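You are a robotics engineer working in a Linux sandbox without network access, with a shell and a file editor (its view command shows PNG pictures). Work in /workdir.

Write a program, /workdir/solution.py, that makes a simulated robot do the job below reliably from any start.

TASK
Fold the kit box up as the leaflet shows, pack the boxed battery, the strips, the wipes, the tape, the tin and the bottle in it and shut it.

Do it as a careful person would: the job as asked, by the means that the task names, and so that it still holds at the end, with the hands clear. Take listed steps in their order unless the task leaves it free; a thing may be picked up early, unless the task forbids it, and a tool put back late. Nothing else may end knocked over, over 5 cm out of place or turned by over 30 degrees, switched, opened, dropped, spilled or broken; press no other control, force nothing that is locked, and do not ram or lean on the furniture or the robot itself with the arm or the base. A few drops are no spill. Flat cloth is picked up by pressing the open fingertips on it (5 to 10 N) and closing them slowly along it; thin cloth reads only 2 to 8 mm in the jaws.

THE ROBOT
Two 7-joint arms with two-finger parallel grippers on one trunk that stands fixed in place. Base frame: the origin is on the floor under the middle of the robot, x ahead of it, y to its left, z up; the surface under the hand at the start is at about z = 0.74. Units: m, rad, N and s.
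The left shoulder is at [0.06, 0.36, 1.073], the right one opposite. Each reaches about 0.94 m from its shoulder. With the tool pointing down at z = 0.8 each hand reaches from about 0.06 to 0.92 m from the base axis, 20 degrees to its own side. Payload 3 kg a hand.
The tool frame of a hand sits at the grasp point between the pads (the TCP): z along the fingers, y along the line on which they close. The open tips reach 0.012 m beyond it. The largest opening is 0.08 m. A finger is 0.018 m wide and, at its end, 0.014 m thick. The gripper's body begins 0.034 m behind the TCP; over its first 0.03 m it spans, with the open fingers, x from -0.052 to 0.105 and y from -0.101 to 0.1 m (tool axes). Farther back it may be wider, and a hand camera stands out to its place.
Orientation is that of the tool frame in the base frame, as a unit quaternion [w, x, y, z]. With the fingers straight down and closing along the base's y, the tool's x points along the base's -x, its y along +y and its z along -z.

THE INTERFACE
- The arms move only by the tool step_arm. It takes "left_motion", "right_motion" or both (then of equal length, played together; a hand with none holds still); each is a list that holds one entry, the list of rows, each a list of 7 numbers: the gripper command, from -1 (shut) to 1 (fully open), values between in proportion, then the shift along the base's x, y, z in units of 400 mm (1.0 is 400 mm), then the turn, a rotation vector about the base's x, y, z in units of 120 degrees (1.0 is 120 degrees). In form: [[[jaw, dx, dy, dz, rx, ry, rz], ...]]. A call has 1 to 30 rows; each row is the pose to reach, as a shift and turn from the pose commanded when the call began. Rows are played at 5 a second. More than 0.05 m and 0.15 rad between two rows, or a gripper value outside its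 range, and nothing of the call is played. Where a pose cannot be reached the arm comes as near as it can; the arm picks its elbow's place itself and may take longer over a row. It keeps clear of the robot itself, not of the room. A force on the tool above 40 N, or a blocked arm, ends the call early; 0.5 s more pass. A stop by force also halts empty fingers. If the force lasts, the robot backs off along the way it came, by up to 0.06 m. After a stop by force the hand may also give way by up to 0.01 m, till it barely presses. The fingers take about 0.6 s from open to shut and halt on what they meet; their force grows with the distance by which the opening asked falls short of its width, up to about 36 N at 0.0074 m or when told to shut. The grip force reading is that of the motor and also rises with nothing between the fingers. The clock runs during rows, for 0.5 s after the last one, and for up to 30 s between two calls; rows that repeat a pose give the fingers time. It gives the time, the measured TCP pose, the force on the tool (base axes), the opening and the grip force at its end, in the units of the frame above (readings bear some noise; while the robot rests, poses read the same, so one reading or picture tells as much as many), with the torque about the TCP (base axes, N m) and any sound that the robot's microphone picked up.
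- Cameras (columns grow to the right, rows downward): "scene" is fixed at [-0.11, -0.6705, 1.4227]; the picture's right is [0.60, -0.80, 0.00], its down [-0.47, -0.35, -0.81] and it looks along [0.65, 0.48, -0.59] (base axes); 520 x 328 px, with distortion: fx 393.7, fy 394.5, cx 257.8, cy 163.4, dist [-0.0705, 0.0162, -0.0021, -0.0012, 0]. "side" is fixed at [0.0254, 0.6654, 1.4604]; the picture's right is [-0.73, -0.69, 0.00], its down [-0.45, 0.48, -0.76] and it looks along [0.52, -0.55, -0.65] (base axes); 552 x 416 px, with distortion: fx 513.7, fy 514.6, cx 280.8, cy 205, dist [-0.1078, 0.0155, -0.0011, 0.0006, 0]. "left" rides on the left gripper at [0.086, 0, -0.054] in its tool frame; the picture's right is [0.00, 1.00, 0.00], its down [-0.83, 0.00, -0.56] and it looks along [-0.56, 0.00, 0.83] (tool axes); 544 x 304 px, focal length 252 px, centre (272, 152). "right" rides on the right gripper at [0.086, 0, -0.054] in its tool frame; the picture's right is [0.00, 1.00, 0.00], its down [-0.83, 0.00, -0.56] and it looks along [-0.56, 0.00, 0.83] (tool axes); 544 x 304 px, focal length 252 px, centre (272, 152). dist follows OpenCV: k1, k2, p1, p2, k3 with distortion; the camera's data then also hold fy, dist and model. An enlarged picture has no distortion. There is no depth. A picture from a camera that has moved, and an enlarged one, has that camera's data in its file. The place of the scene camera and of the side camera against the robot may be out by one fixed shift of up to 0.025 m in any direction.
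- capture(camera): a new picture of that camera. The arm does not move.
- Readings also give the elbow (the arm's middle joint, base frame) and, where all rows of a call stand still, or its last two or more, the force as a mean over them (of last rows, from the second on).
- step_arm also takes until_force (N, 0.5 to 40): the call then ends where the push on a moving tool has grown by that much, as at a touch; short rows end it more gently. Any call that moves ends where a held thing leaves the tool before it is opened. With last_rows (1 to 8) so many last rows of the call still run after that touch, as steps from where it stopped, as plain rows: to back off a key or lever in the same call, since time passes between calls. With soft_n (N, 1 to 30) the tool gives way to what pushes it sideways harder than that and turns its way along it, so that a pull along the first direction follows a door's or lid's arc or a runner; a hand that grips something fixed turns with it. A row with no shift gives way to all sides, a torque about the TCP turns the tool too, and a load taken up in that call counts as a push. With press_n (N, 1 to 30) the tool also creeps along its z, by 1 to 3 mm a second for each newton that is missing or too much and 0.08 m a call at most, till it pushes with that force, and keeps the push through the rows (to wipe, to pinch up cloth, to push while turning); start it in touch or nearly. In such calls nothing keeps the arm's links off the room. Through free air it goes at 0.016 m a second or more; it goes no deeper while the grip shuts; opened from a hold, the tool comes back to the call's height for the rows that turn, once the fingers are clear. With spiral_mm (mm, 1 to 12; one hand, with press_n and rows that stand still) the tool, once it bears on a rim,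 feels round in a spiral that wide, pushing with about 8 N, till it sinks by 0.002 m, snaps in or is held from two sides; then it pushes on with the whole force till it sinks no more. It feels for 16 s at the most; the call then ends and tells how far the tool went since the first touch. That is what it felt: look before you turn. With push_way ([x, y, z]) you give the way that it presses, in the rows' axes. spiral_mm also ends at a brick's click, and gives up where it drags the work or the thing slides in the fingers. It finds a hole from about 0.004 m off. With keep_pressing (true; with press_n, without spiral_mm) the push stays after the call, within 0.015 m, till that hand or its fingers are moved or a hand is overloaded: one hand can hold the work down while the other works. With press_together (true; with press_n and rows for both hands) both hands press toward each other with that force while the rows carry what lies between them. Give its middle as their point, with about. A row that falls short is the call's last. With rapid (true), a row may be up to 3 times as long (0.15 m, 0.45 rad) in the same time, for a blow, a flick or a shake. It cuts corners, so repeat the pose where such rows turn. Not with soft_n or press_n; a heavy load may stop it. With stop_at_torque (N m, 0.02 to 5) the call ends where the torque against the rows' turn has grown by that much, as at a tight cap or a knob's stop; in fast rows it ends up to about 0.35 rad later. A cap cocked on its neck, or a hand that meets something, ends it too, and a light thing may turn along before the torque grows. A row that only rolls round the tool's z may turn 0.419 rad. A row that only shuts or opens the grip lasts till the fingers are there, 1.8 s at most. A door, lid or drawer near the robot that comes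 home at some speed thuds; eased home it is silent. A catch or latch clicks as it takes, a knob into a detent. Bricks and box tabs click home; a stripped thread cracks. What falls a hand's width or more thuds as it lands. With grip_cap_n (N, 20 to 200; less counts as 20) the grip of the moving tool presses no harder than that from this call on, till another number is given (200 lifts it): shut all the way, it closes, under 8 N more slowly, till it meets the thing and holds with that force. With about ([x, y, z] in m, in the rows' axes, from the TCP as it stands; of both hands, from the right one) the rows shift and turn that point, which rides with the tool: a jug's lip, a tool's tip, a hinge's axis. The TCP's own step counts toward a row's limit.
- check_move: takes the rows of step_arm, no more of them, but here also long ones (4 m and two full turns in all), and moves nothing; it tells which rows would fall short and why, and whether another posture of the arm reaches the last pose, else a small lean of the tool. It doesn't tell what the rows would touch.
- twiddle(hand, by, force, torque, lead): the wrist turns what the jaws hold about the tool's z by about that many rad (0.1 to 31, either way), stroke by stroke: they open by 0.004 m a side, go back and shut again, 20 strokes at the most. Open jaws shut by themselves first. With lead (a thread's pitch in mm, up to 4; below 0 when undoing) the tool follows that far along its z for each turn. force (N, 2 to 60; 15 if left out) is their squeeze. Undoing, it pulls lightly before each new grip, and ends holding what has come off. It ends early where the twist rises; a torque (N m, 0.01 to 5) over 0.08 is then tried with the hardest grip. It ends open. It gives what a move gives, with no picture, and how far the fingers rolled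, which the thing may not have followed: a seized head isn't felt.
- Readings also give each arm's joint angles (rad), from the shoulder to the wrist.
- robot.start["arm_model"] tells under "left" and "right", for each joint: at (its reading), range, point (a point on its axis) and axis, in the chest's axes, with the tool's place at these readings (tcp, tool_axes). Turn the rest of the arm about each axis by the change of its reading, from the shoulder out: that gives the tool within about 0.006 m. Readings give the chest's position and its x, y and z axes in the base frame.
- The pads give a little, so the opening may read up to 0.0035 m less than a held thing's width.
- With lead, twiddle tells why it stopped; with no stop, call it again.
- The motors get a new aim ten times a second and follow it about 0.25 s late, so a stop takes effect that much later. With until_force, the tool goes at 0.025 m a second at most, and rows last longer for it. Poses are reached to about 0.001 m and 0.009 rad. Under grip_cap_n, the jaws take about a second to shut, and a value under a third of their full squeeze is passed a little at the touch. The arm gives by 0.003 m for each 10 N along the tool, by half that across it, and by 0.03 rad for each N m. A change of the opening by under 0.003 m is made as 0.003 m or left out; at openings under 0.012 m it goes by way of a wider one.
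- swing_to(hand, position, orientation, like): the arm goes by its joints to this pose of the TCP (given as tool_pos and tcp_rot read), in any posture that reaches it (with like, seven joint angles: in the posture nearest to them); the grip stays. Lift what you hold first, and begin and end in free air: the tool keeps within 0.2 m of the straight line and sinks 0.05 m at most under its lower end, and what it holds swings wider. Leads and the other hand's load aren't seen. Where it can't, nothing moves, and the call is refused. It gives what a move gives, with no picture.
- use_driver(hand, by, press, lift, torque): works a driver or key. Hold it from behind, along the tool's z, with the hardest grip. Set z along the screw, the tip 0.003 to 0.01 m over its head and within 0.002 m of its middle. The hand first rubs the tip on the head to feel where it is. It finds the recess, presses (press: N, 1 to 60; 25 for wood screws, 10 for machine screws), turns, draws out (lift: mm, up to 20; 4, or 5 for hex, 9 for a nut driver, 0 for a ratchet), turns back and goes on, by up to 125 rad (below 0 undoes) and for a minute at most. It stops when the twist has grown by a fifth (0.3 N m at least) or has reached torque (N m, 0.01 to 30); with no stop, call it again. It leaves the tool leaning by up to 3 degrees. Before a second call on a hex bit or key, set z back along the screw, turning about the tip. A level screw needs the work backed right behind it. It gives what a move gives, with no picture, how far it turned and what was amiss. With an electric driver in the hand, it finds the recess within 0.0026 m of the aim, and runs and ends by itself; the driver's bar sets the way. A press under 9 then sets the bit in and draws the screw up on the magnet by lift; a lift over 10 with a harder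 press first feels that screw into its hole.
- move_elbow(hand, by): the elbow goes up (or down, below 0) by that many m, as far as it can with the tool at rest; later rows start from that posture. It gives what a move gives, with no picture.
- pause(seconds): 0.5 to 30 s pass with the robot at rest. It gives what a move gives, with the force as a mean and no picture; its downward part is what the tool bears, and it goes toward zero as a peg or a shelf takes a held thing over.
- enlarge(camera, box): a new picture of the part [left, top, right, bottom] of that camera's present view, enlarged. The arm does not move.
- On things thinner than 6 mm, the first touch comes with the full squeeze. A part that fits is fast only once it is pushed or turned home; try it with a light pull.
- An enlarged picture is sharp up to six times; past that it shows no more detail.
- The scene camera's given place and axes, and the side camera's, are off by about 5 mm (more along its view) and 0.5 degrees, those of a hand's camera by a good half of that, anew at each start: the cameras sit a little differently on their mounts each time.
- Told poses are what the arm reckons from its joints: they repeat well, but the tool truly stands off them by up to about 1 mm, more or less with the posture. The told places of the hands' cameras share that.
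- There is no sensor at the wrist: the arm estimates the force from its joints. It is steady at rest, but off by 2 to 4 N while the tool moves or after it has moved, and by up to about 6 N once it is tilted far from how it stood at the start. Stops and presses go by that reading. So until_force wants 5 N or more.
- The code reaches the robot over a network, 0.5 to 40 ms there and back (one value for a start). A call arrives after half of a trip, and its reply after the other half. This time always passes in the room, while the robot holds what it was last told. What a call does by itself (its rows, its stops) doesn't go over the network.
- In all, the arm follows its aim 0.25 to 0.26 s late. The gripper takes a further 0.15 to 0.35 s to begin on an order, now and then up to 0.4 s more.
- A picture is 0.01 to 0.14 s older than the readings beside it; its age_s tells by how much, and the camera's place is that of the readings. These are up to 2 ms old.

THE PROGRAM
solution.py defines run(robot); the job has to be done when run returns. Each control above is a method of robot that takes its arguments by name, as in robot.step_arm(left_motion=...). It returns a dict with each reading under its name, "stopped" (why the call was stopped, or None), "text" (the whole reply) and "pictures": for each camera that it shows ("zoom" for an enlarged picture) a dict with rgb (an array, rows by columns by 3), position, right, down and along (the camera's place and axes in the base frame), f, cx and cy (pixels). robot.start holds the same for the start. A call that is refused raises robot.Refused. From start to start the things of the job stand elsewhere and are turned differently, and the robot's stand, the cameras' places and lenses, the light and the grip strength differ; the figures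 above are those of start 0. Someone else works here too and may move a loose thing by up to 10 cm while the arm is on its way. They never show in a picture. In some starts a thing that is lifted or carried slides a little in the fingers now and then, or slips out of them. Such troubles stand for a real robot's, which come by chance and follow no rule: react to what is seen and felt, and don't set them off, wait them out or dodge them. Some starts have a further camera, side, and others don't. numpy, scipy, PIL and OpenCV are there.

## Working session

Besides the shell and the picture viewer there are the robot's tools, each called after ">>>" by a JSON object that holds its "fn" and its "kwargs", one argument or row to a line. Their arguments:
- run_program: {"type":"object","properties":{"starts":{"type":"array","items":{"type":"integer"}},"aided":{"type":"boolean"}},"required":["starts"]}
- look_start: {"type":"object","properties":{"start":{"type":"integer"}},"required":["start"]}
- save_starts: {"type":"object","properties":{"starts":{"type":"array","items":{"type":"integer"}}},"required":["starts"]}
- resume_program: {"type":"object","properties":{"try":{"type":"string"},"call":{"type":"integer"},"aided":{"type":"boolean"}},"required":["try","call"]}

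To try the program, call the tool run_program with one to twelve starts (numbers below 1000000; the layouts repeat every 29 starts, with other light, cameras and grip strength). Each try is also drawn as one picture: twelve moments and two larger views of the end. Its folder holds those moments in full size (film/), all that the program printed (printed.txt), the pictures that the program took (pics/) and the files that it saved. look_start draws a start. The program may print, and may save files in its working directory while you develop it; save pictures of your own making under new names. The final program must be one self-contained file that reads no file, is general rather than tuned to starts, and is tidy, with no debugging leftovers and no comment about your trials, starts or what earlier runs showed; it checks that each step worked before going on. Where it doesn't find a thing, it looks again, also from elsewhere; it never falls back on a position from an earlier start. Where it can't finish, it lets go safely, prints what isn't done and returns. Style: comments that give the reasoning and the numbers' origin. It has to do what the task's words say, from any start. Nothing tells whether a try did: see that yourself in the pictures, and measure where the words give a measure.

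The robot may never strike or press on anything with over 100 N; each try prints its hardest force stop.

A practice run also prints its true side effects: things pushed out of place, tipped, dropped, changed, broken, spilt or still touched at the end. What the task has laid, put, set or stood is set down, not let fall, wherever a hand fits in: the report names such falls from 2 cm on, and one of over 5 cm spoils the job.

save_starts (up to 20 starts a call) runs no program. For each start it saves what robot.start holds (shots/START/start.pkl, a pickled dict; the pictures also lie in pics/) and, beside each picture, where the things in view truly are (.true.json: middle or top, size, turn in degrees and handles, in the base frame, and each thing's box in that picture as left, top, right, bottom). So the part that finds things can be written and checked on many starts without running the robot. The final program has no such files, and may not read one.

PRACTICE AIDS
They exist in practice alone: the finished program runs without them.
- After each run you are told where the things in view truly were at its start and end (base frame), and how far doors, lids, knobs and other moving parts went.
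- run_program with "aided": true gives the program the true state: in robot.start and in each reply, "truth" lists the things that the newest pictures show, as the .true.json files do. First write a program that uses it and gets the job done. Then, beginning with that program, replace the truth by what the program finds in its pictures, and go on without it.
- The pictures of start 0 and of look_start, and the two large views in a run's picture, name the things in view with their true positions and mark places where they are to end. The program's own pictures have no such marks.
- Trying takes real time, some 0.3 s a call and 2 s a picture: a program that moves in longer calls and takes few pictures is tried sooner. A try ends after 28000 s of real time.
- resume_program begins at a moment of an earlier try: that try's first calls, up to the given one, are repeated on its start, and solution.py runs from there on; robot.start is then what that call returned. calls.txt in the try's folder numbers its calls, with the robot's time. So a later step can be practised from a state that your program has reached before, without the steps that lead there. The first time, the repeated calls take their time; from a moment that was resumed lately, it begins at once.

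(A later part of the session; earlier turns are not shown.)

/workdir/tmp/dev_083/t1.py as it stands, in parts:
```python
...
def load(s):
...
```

```bash
cd /workdir; cat dev/dbg.py; grep -n "====\|UPSET\|plan\|unwound" runs/086_start1137/log.txt | cut -c1-200 | tail -40; ls runs/086_start1137
```

```text
import pickle, copy, time, traceback
from PIL import Image
def log(*a):
    with open('log.txt','a') as f: print(*a,file=f)
SH={'lid flap':'flap','right lid wing':'Rwing','left lid wing':'Lwing','lid':'lid','left front ear':'LFe','right front ear':'RFe','left back ear':'LBe','right back ear':'RBe','back wall':'back','left side':'Ls','right side':'Rs','front wall':'front','wall top':'top','inner wall':'inner'}
def things(r):
    t=r.get('truth') or []
    return t['things'] if isinstance(t,dict) else t
def tr(r):
    o={}
    for x in things(r):
        n=x['name']
        if n=='kit box': o['box']=(x['centre'],x['yaw'],x['tilt'])
        elif 'now' in x and n.startswith('kit box'): o[SH[n[8:]]]=x['now']
    return o
def freeze(v):
    if isinstance(v,(Frame,Leaflet)): return ('@obj',type(v).__name__,copy.deepcopy(v.__dict__))
    if isinstance(v,Spot): return ('@spot',tuple(v))
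    if isinstance(v,dict): return {k:freeze(x) for k,x in v.items()}
    return v if isinstance(v,np.ndarray) and v.size>100 else copy.deepcopy(v)
def thaw(v):
    if isinstance(v,tuple) and v and isinstance(v[0],str) and v[0]=='@obj':
        o=object.__new__(globals()[v[1]]); o.__dict__.update(v[2]); return o
    if isinstance(v,tuple) and v and isinstance(v[0],str) and v[0]=='@spot': return Spot(*v[1])
    if isinstance(v,dict): return {k:thaw(x) for k,x in v.items()}
    return copy.deepcopy(v)
class Spy:
    """counts calls, keeps the newest reply and the program state before each call"""
    def __init__(s,robot,n0=0,states=None):
        s._r=robot; s.n=n0; s.start=robot.start; s.Refused=robot.Refused; s.reply=robot.start; s.states=states or {}; s.job=None; s.known={}; s.pics=[]
    def mark(s):
        if s.job is not None:
            a=s.job.arms
            s.states[s.n]=dict(arms=copy.deepcopy(dict(aim=a.aim,jaw=a.jaw,unsure=a.unsure,clicks=a.clicks,cramped=a.cramped,last={k:v for k,v in a.last.items() if k not in('pictures','arm_model','truth')})),job=freeze({k:v for k,v in s.job.__dict__.items() if k not in('arms','robot')}))
    def __getattr__(s,name):
        f=getattr(s._r,name)
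        def call(**kw):
            s.mark(); r=f(**kw); s.n+=1
            if name=='check_move': return r
            s.reply=r
            s.known.update({x['name']:dict(x,n=s.n) for x in things(r)})
            if r.get('stopped') and 'as much as was asked' not in r['stopped']: log(f'   #{s.n} STOP',r['stopped'][:160])
            for l in r.get('text','').split('\n'):
                if any(w in l.lower() for w in('sound','heard','short','click','thud','out of reach')): log(f'   #{s.n} {l[:220]}')
            return r
        return call
    def dump(s):
        s.mark(); pickle.dump(s.states,open('states.pkl','wb')); pickle.dump(s.pics,open('views.pkl','wb'))
def keep(job,picture,hand):
    spy=job.robot
    spy.pics.append(dict(n=spy.n,picture=dict(picture,rgb=np.array(picture['rgb'],np.uint8)),hand=hand,reading={k:v for k,v in job.arms.last.items() if k not in('pictures','arm_model','truth')},truth=things(spy.reply),mount=job.mounts[hand].copy(),folds=dict(job.folds),box=freeze(getattr(job,'box',None))))
LAST={}
def show(job,tag,*hands):
    a=job.arms; spy=a.robot; t=tr(spy.reply); s=f"#{spy.n} {tag}: t={a.last['clock']:.0f} "
    for h in hands:
        p,R=job.box.unpose(a.pose(h)); F=job.box.axes.T@a.force(h)
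        s+=f"{h[0]}({p[0]:.1f},{p[1]:.1f},{p[2]:.1f}) F({F[0]:.0f},{F[1]:.0f},{F[2]:.0f}) op{a.opening(h):.1f} "
    bx=t.pop('box',None)
    if bx:
        d=job.box.local(np.array(bx[0])*1000); e=wrap(bx[1]-job.box.yaw)
        if np.hypot(*d[:2])>1.5 or abs(e)>1 or bx[2]: s+=f"off({d[0]:.0f},{d[1]:.0f},{e:.0f}d,tilt{bx[2]}) "
    s+=' '.join(f'{k}={v:.0f}' for k,v in t.items() if abs(v-LAST.get(k,0))>1.5); LAST.update({k:v for k,v in t.items() if abs(v-LAST.get(k,0))>1.5})
    log(s+probe(job))
PROBE=[True]
def probe(job):
    a=job.arms; pl,pr=a.aim['left'][0],a.aim['right'][0]; d=(pr-pl)*[1,1,0]; out=''
    if not PROBE[0] and len(job.done)!=10 or np.linalg.norm(d)>330: return ''
    ax=job.box.axes
    for nm,e in (('u',ax[:,0]),('v',ax[:,1])):
        if abs(e@d)<40: continue
        e=e*np.sign(e@d)
        rows=[[float(np.clip(a.jaw['left']/40-1,-1,1)),*[float(x) for x in e*3*k/400],0,0,0] for k in range(1,11)]
        try: t=job.robot.check_move(left_motion=[rows])['text']
        except Exception as x: return ' probe? '+repr(x)[:80]
        m=re.search(r'row (\d+)[^;]*other arm',t)
        if m: out+=f' MARGIN {nm}<{3*int(m.group(1))}'
    return out
def true_frame(r):
    """box pose from the truth, yaw refined with the pivots of parts hinged on the floor"""
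    T={x['name']:x for x in things(r)}; b=T['kit box']; c=np.array(b['centre'][:2])*1000; yaw=b['yaw']
    P={'left side':(-106.5,0),'right side':(106.5,0),'front wall':(0,-89),'back wall':(0,89)}
    num=0; den=1/0.29**2
    for n,q in P.items():
        x=T.get('kit box '+n)
        if x:
            d=np.array(x['pivot'][:2])*1000-c; e=(np.degrees(np.arctan2(d[1],d[0])-np.arctan2(q[1],q[0]))-yaw+180)%360-180
            w=(np.hypot(*q)*np.pi/180/0.41)**2; num+=w*e; den+=w
    yaw+=num/den
    return Frame(c[0],c[1],yaw,mirror=abs((yaw+180)%360-180)<90)
def true_folds(ts,mirror):
    o={}
    for x in ts:
        if 'now' in x and x['name'].startswith('kit box'):
            n=x['name'][8:].replace('lid ','').replace('wall top','top').replace(' wall','')
            o[n.replace('right','far' if mirror else 'near').replace('left','near' if mirror else 'far')]=x['now']
    return o
def seen(job,tag,fit,views):
    spy=job.robot; s=f"#{spy.n} {tag} share {fit.share:.2f} +-{fit.unsure:.1f} moved {np.round(job.box.local(fit.place.origin)[:2],1).tolist()},{wrap(fit.place.yaw-job.box.yaw):.1f}"
    ts=[x for x in spy.known.values() if x['n']>spy.n-len(views)]; tf=true_folds(ts,job.box.mirror)
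    if any(x['name']=='kit box' for x in ts):
        T=true_frame({'truth':ts}); s+=f" err {np.round(T.local(fit.place.origin)[:2],1).tolist()},{wrap(fit.place.yaw-T.yaw):.1f}"
    if tag=='inspect': s+=' '+' '.join(f"{k}={v:.0f}"+(f"/{tf[k]:.0f}" if k in tf else '') for k,v in fit.folds.items() if abs(v-job.folds.get(k,0))>1.5 or abs(v-tf.get(k,v))>3)
    log(s)
def item_seen(job,name,spots,view):
    x=job.robot.known.get('boxed battery' if name=='battery' else name)
    log('  seen',name,[(round(s.score,2),np.round(s.middle-np.array(x['centre'])*1000,1).tolist() if x else s.middle.round().tolist(),round(wrap(s.yaw-x['yaw'],180)) if x and name not in ROUND else 0) for s in spots],(job.box.local(np.array(x['centre'])*1000).round().tolist(),x['tilt']) if x else '')
def sheet(ims,name,cols=3):
    ims=list(ims)
    if not ims: return
    while len(ims)%cols and len(ims)>cols: ims.append(ims[0]*0)
    Image.fromarray(np.vstack([np.hstack(ims[i:i+cols]) for i in range(0,len(ims),cols)])).save(name)
def harness(robot,body,resume=None):
    n0,states=0,None
    if resume:
        states={k:v for k,v in pickle.load(open(f'/workdir/runs/{resume[0]}/states.pkl','rb')).items() if k<=resume[1]}; n0=resume[1]
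    spy=Spy(robot,n0,states)
    if resume: spy.start={**states[n0]['arms']['last'],**robot.start}
    job=Job(spy)
    if resume:
        st=copy.deepcopy(states[n0]); a=job.arms; a.aim,a.jaw,a.unsure,a.clicks=[st['arms'][k] for k in('aim','jaw','unsure','clicks')]; job.__dict__.update(thaw(st['job']))
    spy.job=job
    try: body(job)
    except Exception: log(traceback.format_exc())
    finally: spy.dump()
def zoom(job,name,centre,half=110,cam='scene'):
    pic=job.robot.capture(camera=cam)['pictures'][cam]
    q=np.column_stack([pic[k] for k in('right','down','along')]).T@(job.box.point(centre)-np.array(pic['position'])*1000)
    x,y=pic['cx']+pic['f']*q[0]/q[2],pic['cy']+pic['f']*q[1]/q[2]; h=half*pic['f']/q[2]
    z=job.robot.enlarge(camera=cam,box=[int(x-1.3*h),int(y-h),int(x+1.3*h),int(y+h)])['pictures']['zoom']
    Image.fromarray(np.uint8(z['rgb'])).save(name+'.png')
def allangles(job):
    log('    ',{SH[n[8:]]:(x['now'],x['n']) for n,x in job.robot.known.items() if 'now' in x and n.startswith('kit box') and x['n']>=job.robot.n-2})
def peek(job,name=None):
    for cam in ('scene','side','left','right'):
        try: job.robot.capture(camera=cam)
        except Exception: continue
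        t=tr(job.robot.reply)
        if 'lid' in t: break
    log('     peek',cam,{k:v for k,v in t.items() if k in('lid','back','flap','Lwing','Rwing')})
    if name: zoom(job,name,[0,0,50],130)
def fallen_seen(job,name,spot):
    x=job.robot.known.get('boxed battery' if name=='battery' else name)
    t=f"true {job.box.local(np.array(x['centre'])*1000).round().tolist()} tilt {x['tilt']} (#{x['n']})" if x else ''
    if not spot: return log(f'#{job.robot.n} FALLEN',name,'none',t)
    e=(spot.middle-np.array(x['centre'])*1000)@job.box.axes if x else job.box.local(spot.middle)
    log(f'#{job.robot.n} FALLEN',name,f'score {spot.score:.2f} err',e.round().tolist(),'tilt',round(np.degrees(np.arccos(min(1,spot.tilt[2,2])))),'yaw',round(wrap(spot.yaw-x['yaw'],180)) if x and name not in ROUND else '',t)
122:plan [423. 108.] 174 [] -8.9
132:==== back #341 t=602
133:plan [424. 108.] 174 [] -8.9
144:==== battery #377 t=694
145:plan [424. 107.] 174 [] -8.9
147:   unwound right [ 0.8 -0.8 -0.9  2.6 -0.6  1.4  0.4] [ 0.3 -0.6 -0.4  2.7 -0.2  1.2  0.1]
153:==== strips #392 t=719
160:!!!! UPSET Upset('forced drop') ['pack', 'set_down', 'travel', 'go', 'play2']
161:==== strips #403 t=736
169:plan [424. 107.] 174 [] -8.9
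176:==== wipes #456 t=836
183:!!!! UPSET Upset('forced drop') ['pack', 'set_down', 'travel', 'go', 'play2']
184:==== wipes #468 t=853
187:plan [424. 107.] 174 [] -8.9
194:==== tape #500 t=905
198:!!!! UPSET Upset('a finger met something beside the tape') ['pack', 'put_aside', 'pick']
199:==== tape #507 t=919
200:   unwound right [-0.6 -1.3  1.1  2.6  1.   1.7 -0. ] [ 0.8 -0.5 -0.1  2.7  0.2  1.1  0.8]
202:plan [424. 107.] 174 [] -8.9
209:==== tin #532 t=965
216:==== bottle #547 t=990
223:!!!! UPSET Upset('forced drop') ['pack', 'put_aside', 'set_down', 'travel', 'go', 'play2']
224:==== bottle #557 t=1007
225:   unwound right [-0.3 -0.8  1.   2.6  0.8  1.4  0.2] [ 0.8 -0.5 -0.1  2.7  0.2  1.1  0.8]
228:plan [423. 107.] 174 [] -8.9
235:==== count #593 t=1069
236:plan [423. 108.] 174 [] -8.9
244:==== lid #598 t=1076
245:plan [424. 107.] 174 [] -8.9
251:!!!! UPSET Upset('out of reach') ['shut', 'move', 'play2', 'play']
252:==== lid #609 t=1110
254:!!!! UPSET Upset('out of reach') ['is_shut', 'inspect', 'stand_back', 'go', 'play2', 'play']
255:==== lid #613 t=1115
258:!!!! UPSET Upset('out of reach') ['is_shut', 'inspect', 'stand_back', 'go', 'play2', 'play']
259:==== lid #617 t=1120
262:!!!! UPSET Upset('out of reach') ['is_shut', 'inspect', 'stand_back', 'go', 'play2', 'play']
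263:==== lid #621 t=1124
266:!!!! UPSET Upset('out of reach') ['is_shut', 'inspect', 'stand_back', 'go', 'play2', 'play']
267:==== lid #625 t=1128
270:!!!! UPSET Upset('out of reach') ['is_shut', 'inspect', 'stand_back', 'go', 'play2', 'play']
calls.txt
film
film.png
log.txt
pics
printed.txt
solution.py
states.pkl
views.pkl
```

```bash
cd /workdir; sed -n 236,275p runs/086_start1137/log.txt | cut -c1-330; python3 - <<'E'
import pickle,numpy as np,glob
st=pickle.load(open('runs/086_start1137/states.pkl','rb'))
for n in sorted(st):
    if n>=593:
        l=st[n]['arms']['last']
        print(n,np.round(l['right_joint angles'],2).tolist(),np.round(l['right_tool_pos'],3).tolist(),np.round(l['right_elbow'],2).tolist())
print(pickle.load(open('shots/6/start.pkl','rb'))['arm_model']['right'])
E
```

```text
plan [423. 108.] 174 [] -8.9
#598 inspect share 0.98 +-0.4 moved [-0.2, 0.7],-0.2 err [0.3, 1.0],0.0 
count battery [0.81, 0.83]
count strips [0.78, 0.75]
count wipes [0.81, 0.63]
count tape [0.53, 0.61]
count tin [0.73, 0.62]
count bottle [0.86, 0.87]
==== lid #598 t=1076
plan [424. 107.] 174 [] -8.9
#601 check share 0.83 +-0.9 moved [-0.6, -0.5],-0.2 err [-0.3, 0.4],-0.0
#606 slid down: t=1100 r(-12.4,107.5,34.7) F(1,-1,0) op0.0 l(0.6,-96.8,38.1) F(-2,2,-1) op0.0 back=80 lid=6
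#607 upright: t=1102 r(-12.9,98.7,35.7) F(2,4,-2) op0.0 l(0.5,-97.5,38.1) F(-2,-1,-1) op0.0 back=88 lid=5
#608 turned: t=1109 r(8.8,102.3,36.1) F(1,3,2) op0.0 l(0.5,-97.3,38.1) F(-1,-1,1) op0.0 off(-2,0,1d,tilt0) back=91
   #609 right hand out of reach, approached as far as the arm can: row 2 (row 2: joint 1, 6 at its end (1 is at the shoulder); short by 0.003 m and 0.087 rad)
!!!! UPSET Upset('out of reach') ['shut', 'move', 'play2', 'play']
==== lid #609 t=1110
   #613 right hand out of reach, approached as far as the arm can: row 1 (row 1: joint 1, 5, 6 at its end (1 is at the shoulder); short by 0.009 m and 0.035 rad)
!!!! UPSET Upset('out of reach') ['is_shut', 'inspect', 'stand_back', 'go', 'play2', 'play']
==== lid #613 t=1115
   #615 right hand out of reach, approached as far as the arm can: row 2 (row 2: joint 1, 5, 6 at its end (1 is at the shoulder); short by 0.007 m and 0.017 rad)
   #617 right hand out of reach, approached as far as the arm can: row 1 (row 1: joint 1, 5, 6 at its end (1 is at the shoulder); short by 0.035 m and 0.122 rad)
!!!! UPSET Upset('out of reach') ['is_shut', 'inspect', 'stand_back', 'go', 'play2', 'play']
==== lid #617 t=1120
   #619 right hand out of reach, approached as far as the arm can: row 2 (row 2: joint 1, 5, 6 at its end (1 is at the shoulder); short by 0.007 m and 0.017 rad)
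   #621 right hand out of reach, approached as far as the arm can: row 1 (row 1: joint 1, 5, 6 at its end (1 is at the shoulder); short by 0.035 m and 0.105 rad)
!!!! UPSET Upset('out of reach') ['is_shut', 'inspect', 'stand_back', 'go', 'play2', 'play']
==== lid #621 t=1124
   #623 right hand out of reach, approached as far as the arm can: row 2 (row 2: joint 1, 5, 6 at its end (1 is at the shoulder); short by 0.007 m and 0.017 rad)
   #625 right hand out of reach, approached as far as the arm can: row 1 (row 1: joint 1, 5, 6 at its end (1 is at the shoulder); short by 0.034 m and 0.122 rad)
!!!! UPSET Upset('out of reach') ['is_shut', 'inspect', 'stand_back', 'go', 'play2', 'play']
==== lid #625 t=1128
   #627 right hand out of reach, approached as far as the arm can: row 2 (row 2: joint 1, 5, 6 at its end (1 is at the shoulder); short by 0.007 m and 0.017 rad)
   #629 right hand out of reach, approached as far as the arm can: row 1 (row 1: joint 1, 5, 6 at its end (1 is at the shoulder); short by 0.034 m and 0.105 rad)
!!!! UPSET Upset('out of reach') ['is_shut', 'inspect', 'stand_back', 'go', 'play2', 'play']
   #631 right hand out of reach, approached as far as the arm can: row 2 (row 2: joint 1, 5, 6 at its end (1 is at the shoulder); short by 0.007 m and 0.017 rad)
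   #632 right hand out of reach, approached as far as the arm can: row 1 (row 1: joint 1, 5, 6 at its end (1 is at the shoulder); short by 0.036 m and 0.0 rad)
FAILED lid
593 [0.94, 0.48, -0.15, 2.05, 0.12, 0.61, -0.76] [0.479, 0.061, 0.841] [0.2, -0.19, 1.32]
594 [0.94, 0.3, -0.16, 2.04, 0.07, 0.8, -0.72] [0.479, 0.061, 0.937] [0.17, -0.23, 1.35]
595 [0.94, -0.47, -0.21, 2.68, 0.08, 1.06, 0.82] [0.303, -0.11, 1.011] [0.03, -0.43, 1.39]
596 [0.94, -0.47, -0.21, 2.68, 0.08, 1.06, 0.82] [0.303, -0.11, 1.011] [0.03, -0.43, 1.39]
597 [0.94, -0.47, -0.21, 2.68, 0.08, 1.06, 0.82] [0.303, -0.11, 1.011] [0.03, -0.43, 1.39]
598 [0.94, -0.47, -0.21, 2.68, 0.08, 1.06, 0.82] [0.303, -0.11, 1.011] [0.03, -0.43, 1.39]
599 [1.15, -0.96, -1.28, 2.96, -0.44, 0.5, -1.07] [0.389, -0.224, 0.968] [0.03, -0.62, 1.28]
600 [1.15, -0.96, -1.28, 2.96, -0.44, 0.5, -1.07] [0.389, -0.224, 0.968] [0.03, -0.62, 1.28]
601 [1.15, -0.96, -1.28, 2.96, -0.44, 0.5, -1.07] [0.389, -0.224, 0.968] [0.03, -0.62, 1.28]
602 [1.15, -0.96, -1.28, 2.96, -0.44, 0.5, -1.07] [0.388, -0.224, 0.968] [0.03, -0.62, 1.28]
603 [1.15, -0.96, -1.28, 2.96, -0.44, 0.5, -1.07] [0.388, -0.224, 0.968] [0.03, -0.62, 1.27]
604 [1.89, -0.8, -2.15, 2.89, -0.47, -0.06, -1.36] [0.388, -0.223, 0.8] [0.21, -0.58, 1.26]
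605 [2.15, -0.59, -1.6, 2.72, -0.21, 0.0, -0.83] [0.41, -0.022, 0.947] [0.23, -0.46, 1.33]
606 [2.82, -0.86, -2.31, 2.54, -0.2, -0.33, -1.05] [0.424, -0.008, 0.784] [0.34, -0.39, 1.24]
607 [2.84, -0.86, -2.31, 2.53, -0.19, -0.32, -1.04] [0.426, 0.0, 0.785] [0.34, -0.38, 1.24]
608 [2.85, -1.08, -1.92, 2.29, 1.4, -0.56, -0.92] [0.404, 0.001, 0.787] [0.36, -0.37, 1.2]
609 [2.85, -1.07, -1.92, 2.29, 1.43, -0.56, -0.94] [0.404, -0.0, 0.788] [0.36, -0.37, 1.2]
610 [2.85, -1.07, -1.93, 2.29, 1.43, -0.56, -0.94] [0.404, -0.0, 0.787] [0.36, -0.37, 1.2]
611 [2.86, -0.95, -1.91, 2.27, 1.62, -0.5, -1.04] [0.404, -0.0, 0.816] [0.34, -0.36, 1.23]
612 [2.76, -0.7, -1.78, 2.1, 2.37, -0.57, -1.66] [0.404, -0.0, 0.937] [0.29, -0.37, 1.3]
613 [2.86, -0.49, -2.01, 2.06, 2.86, -0.57, -2.08] [0.388, -0.017, 0.948] [0.25, -0.34, 1.34]
614 [2.86, -0.49, -2.0, 2.06, 2.86, -0.57, -2.08] [0.388, -0.017, 0.947] [0.25, -0.34, 1.34]
615 [2.86, -0.47, -2.0, 2.06, 2.86, -0.57, -2.08] [0.387, -0.016, 0.95] [0.25, -0.34, 1.34]
616 [2.86, -0.47, -2.0, 2.06, 2.86, -0.57, -2.08] [0.387, -0.016, 0.95] [0.25, -0.34, 1.34]
617 [2.86, -0.47, -2.0, 2.06, 2.86, -0.57, -2.08] [0.387, -0.016, 0.95] [0.25, -0.34, 1.34]
618 [2.86, -0.47, -2.0, 2.06, 2.86, -0.57, -2.08] [0.387, -0.016, 0.95] [0.25, -0.34, 1.34]
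619 [2.86, -0.46, -2.0, 2.06, 2.86, -0.57, -2.06] [0.386, -0.016, 0.953] [0.24, -0.33, 1.34]
620 [2.86, -0.46, -2.0, 2.06, 2.86, -0.57, -2.06] [0.386, -0.016, 0.953] [0.24, -0.33, 1.34]
621 [2.86, -0.46, -2.0, 2.06, 2.86, -0.57, -2.06] [0.386, -0.016, 0.953] [0.24, -0.33, 1.34]
622 [2.86, -0.46, -2.0, 2.06, 2.86, -0.57, -2.06] [0.386, -0.016, 0.953] [0.24, -0.33, 1.34]
623 [2.86, -0.44, -1.99, 2.07, 2.86, -0.57, -2.05] [0.386, -0.015, 0.957] [0.24, -0.33, 1.34]
624 [2.86, -0.44, -1.99, 2.07, 2.86, -0.57, -2.05] [0.386, -0.015, 0.957] [0.24, -0.33, 1.34]
625 [2.86, -0.44, -1.99, 2.07, 2.86, -0.57, -2.05] [0.386, -0.015, 0.957] [0.24, -0.33, 1.34]
626 [2.86, -0.44, -1.99, 2.07, 2.86, -0.57, -2.05] [0.386, -0.015, 0.956] [0.24, -0.33, 1.34]
627 [2.87, -0.43, -2.0, 2.07, 2.86, -0.57, -2.03] [0.385, -0.014, 0.96] [0.24, -0.33, 1.35]
628 [2.87, -0.43, -2.0, 2.07, 2.86, -0.57, -2.04] [0.385, -0.014, 0.96] [0.24, -0.33, 1.35]
629 [2.87, -0.43, -2.0, 2.07, 2.86, -0.57, -2.04] [0.385, -0.014, 0.96] [0.24, -0.33, 1.35]
630 [2.87, -0.43, -2.0, 2.07, 2.86, -0.57, -2.04] [0.385, -0.014, 0.96] [0.24, -0.33, 1.35]
631 [2.85, -0.42, -1.98, 2.07, 2.86, -0.57, -2.04] [0.384, -0.014, 0.963] [0.23, -0.33, 1.35]
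632 [2.85, -0.42, -1.98, 2.07, 2.86, -0.57, -2.04] [0.384, -0.014, 0.964] [0.23, -0.33, 1.35]
{'at': [0.22567, 0.03491, 0.08412, 2.2143, -0.00367, 0.89291, 0.31154], 'range': [[-2.86234, 2.86234], [-1.72788, 1.72788], [-2.86234, 2.86234], [0.10472, 3.03687], [-2.86234, 2.86234], [-0.57596, 3.12414], [-3.64774, 2.07694]], 'point': [[0.06, -0.36, 0.0], [0.06, -0.36, 0.0], [0.0708, -0.3575, 0.3158], [0.1493, -0.3324, 0.3129], [0.4832, -0.2249, 0.1362], [0.4832, -0.2249, 0.1362], [0.5669, -0.1979, 0.0292]], 'axis': [[0.0, 0.0, 1.0], [-0.2238, 0.9746, 0.0], [0.0341, 0.0078, 0.9994], [-0.3049, 0.9524, 0.0029], [0.741, 0.2392, -0.6275], [-0.3071, 0.9517, 0.0001], [-0.0005, -0.0001, -1.0]], 'slides': [False, False, False, False, False, False, False], 'tcp': [0.5668, -0.1979, -0.0708], 'tool_axes': [[-1.0, -0.0006, 0.0005], [-0.0006, 1.0, -0.0001], [-0.0005, -0.0001, -1.0]]}
```

```bash
cd /workdir; grep -H "out of reach" runs/08[2-6]_*/log.txt | grep -v UPSET | cut -c1-260 | head -40
```

```text
runs/083_start1102/log.txt:   #583 left hand out of reach, approached as far as the arm can: row 2 (row 2: joint 1, 7 at its end (1 is at the shoulder); short by 0.008 m and 0.0 rad)
runs/083_start1105/log.txt:   #667 left hand out of reach, approached as far as the arm can: row 3 (row 3: joint 1, 7 at its end (1 is at the shoulder); short by 0.013 m and 0.017 rad)
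runs/083_start1106/log.txt:   #481 left hand out of reach, approached as far as the arm can: row 4 (row 4: the arm is stretched; short by 0.033 m and 0.105 rad)
runs/083_start1106/log.txt:   #482 left hand out of reach, approached as far as the arm can: row 3 (row 3: the arm is stretched; short by 0.007 m and 0.0 rad)
runs/083_start1106/log.txt:   #485 left hand out of reach, approached as far as the arm can: row 1 (row 1: the arm is stretched; short by 0.038 m and 0.122 rad)
runs/083_start1106/log.txt:   #486 left hand out of reach, approached as far as the arm can: row 2 (row 2: the arm is stretched; short by 0.005 m and 0.0 rad)
runs/083_start1106/log.txt:   #487 right hand out of reach, approached as far as the arm can: row 3 (row 3: the arm is stretched; short by 0.008 m and 0.0 rad)
runs/083_start1106/log.txt:   #489 left hand out of reach, approached as far as the arm can: row 1 (row 1: the arm is stretched; short by 0.038 m and 0.122 rad)
runs/083_start1106/log.txt:   #490 left hand out of reach, approached as far as the arm can: row 3 (row 3: the arm is stretched; short by 0.007 m and 0.0 rad)
runs/083_start1106/log.txt:   #491 right hand out of reach, approached as far as the arm can: row 3 (row 3: the arm is stretched; short by 0.008 m and 0.0 rad)
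runs/083_start1108/log.txt:   #294 right hand out of reach, approached as far as the arm can: row 10 (row 10: the arm would meet the other arm; short by 0.007 m and 0.0 rad)
runs/083_start1108/log.txt:   #372 right hand out of reach, approached as far as the arm can: row 3 (row 3: the arm would meet the other arm; short by 0.006 m and 0.157 rad)
runs/083_start1108/log.txt:   #585 right hand out of reach, approached as far as the arm can: row 2 (row 2: the arm would meet the robot's body; short by 0.007 m and 0.017 rad)
runs/083_start1108/log.txt:   #606 right hand out of reach, approached as far as the arm can: row 2 (row 2: the arm would meet the robot's body; short by 0.006 m and 0.017 rad)
runs/083_start1108/log.txt:   #627 right hand out of reach, approached as far as the arm can: row 2 (row 2: the arm would meet the robot's body; short by 0.007 m and 0.017 rad)
runs/083_start1108/log.txt:   #648 right hand out of reach, approached as far as the arm can: row 2 (row 2: the arm would meet the robot's body; short by 0.006 m and 0.017 rad)
runs/083_start1108/log.txt:   #669 right hand out of reach, approached as far as the arm can: row 2 (row 2: the arm would meet the robot's body; short by 0.007 m and 0.017 rad)
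runs/085_start1116/log.txt:   #727 left hand out of reach, approached as far as the arm can: row 8 (row 8: the arm would meet the other arm; short by 0.003 m and 0.0 rad)
runs/086_start1127/log.txt:   #619 left hand out of reach, approached as far as the arm can: row 10 (row 10: the arm would meet the other arm; short by 0.017 m and 0.157 rad)
runs/086_start1129/log.txt:   #99 left hand out of reach, approached as far as the arm can: row 1 (row 1: the arm would meet the other arm; short by 0.01 m and 0.0 rad)
runs/086_start1129/log.txt:   #413 right hand out of reach, approached as far as the arm can: row 1 (row 1: the arm would meet the other arm; short by 0.029 m and 0.0 rad)
runs/086_start1137/log.txt:   #609 right hand out of reach, approached as far as the arm can: row 2 (row 2: joint 1, 6 at its end (1 is at the shoulder); short by 0.003 m and 0.087 rad)
runs/086_start1137/log.txt:   #613 right hand out of reach, approached as far as the arm can: row 1 (row 1: joint 1, 5, 6 at its end (1 is at the shoulder); short by 0.009 m and 0.035 rad)
runs/086_start1137/log.txt:   #615 right hand out of reach, approached as far as the arm can: row 2 (row 2: joint 1, 5, 6 at its end (1 is at the shoulder); short by 0.007 m and 0.017 rad)
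runs/086_start1137/log.txt:   #617 right hand out of reach, approached as far as the arm can: row 1 (row 1: joint 1, 5, 6 at its end (1 is at the shoulder); short by 0.035 m and 0.122 rad)
runs/086_start1137/log.txt:   #619 right hand out of reach, approached as far as the arm can: row 2 (row 2: joint 1, 5, 6 at its end (1 is at the shoulder); short by 0.007 m and 0.017 rad)
runs/086_start1137/log.txt:   #621 right hand out of reach, approached as far as the arm can: row 1 (row 1: joint 1, 5, 6 at its end (1 is at the shoulder); short by 0.035 m and 0.105 rad)
runs/086_start1137/log.txt:   #623 right hand out of reach, approached as far as the arm can: row 2 (row 2: joint 1, 5, 6 at its end (1 is at the shoulder); short by 0.007 m and 0.017 rad)
runs/086_start1137/log.txt:   #625 right hand out of reach, approached as far as the arm can: row 1 (row 1: joint 1, 5, 6 at its end (1 is at the shoulder); short by 0.034 m and 0.122 rad)
runs/086_start1137/log.txt:   #627 right hand out of reach, approached as far as the arm can: row 2 (row 2: joint 1, 5, 6 at its end (1 is at the shoulder); short by 0.007 m and 0.017 rad)
runs/086_start1137/log.txt:   #629 right hand out of reach, approached as far as the arm can: row 1 (row 1: joint 1, 5, 6 at its end (1 is at the shoulder); short by 0.034 m and 0.105 rad)
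runs/086_start1137/log.txt:   #631 right hand out of reach, approached as far as the arm can: row 2 (row 2: joint 1, 5, 6 at its end (1 is at the shoulder); short by 0.007 m and 0.017 rad)
runs/086_start1137/log.txt:   #632 right hand out of reach, approached as far as the arm can: row 1 (row 1: joint 1, 5, 6 at its end (1 is at the shoulder); short by 0.036 m and 0.0 rad)
```

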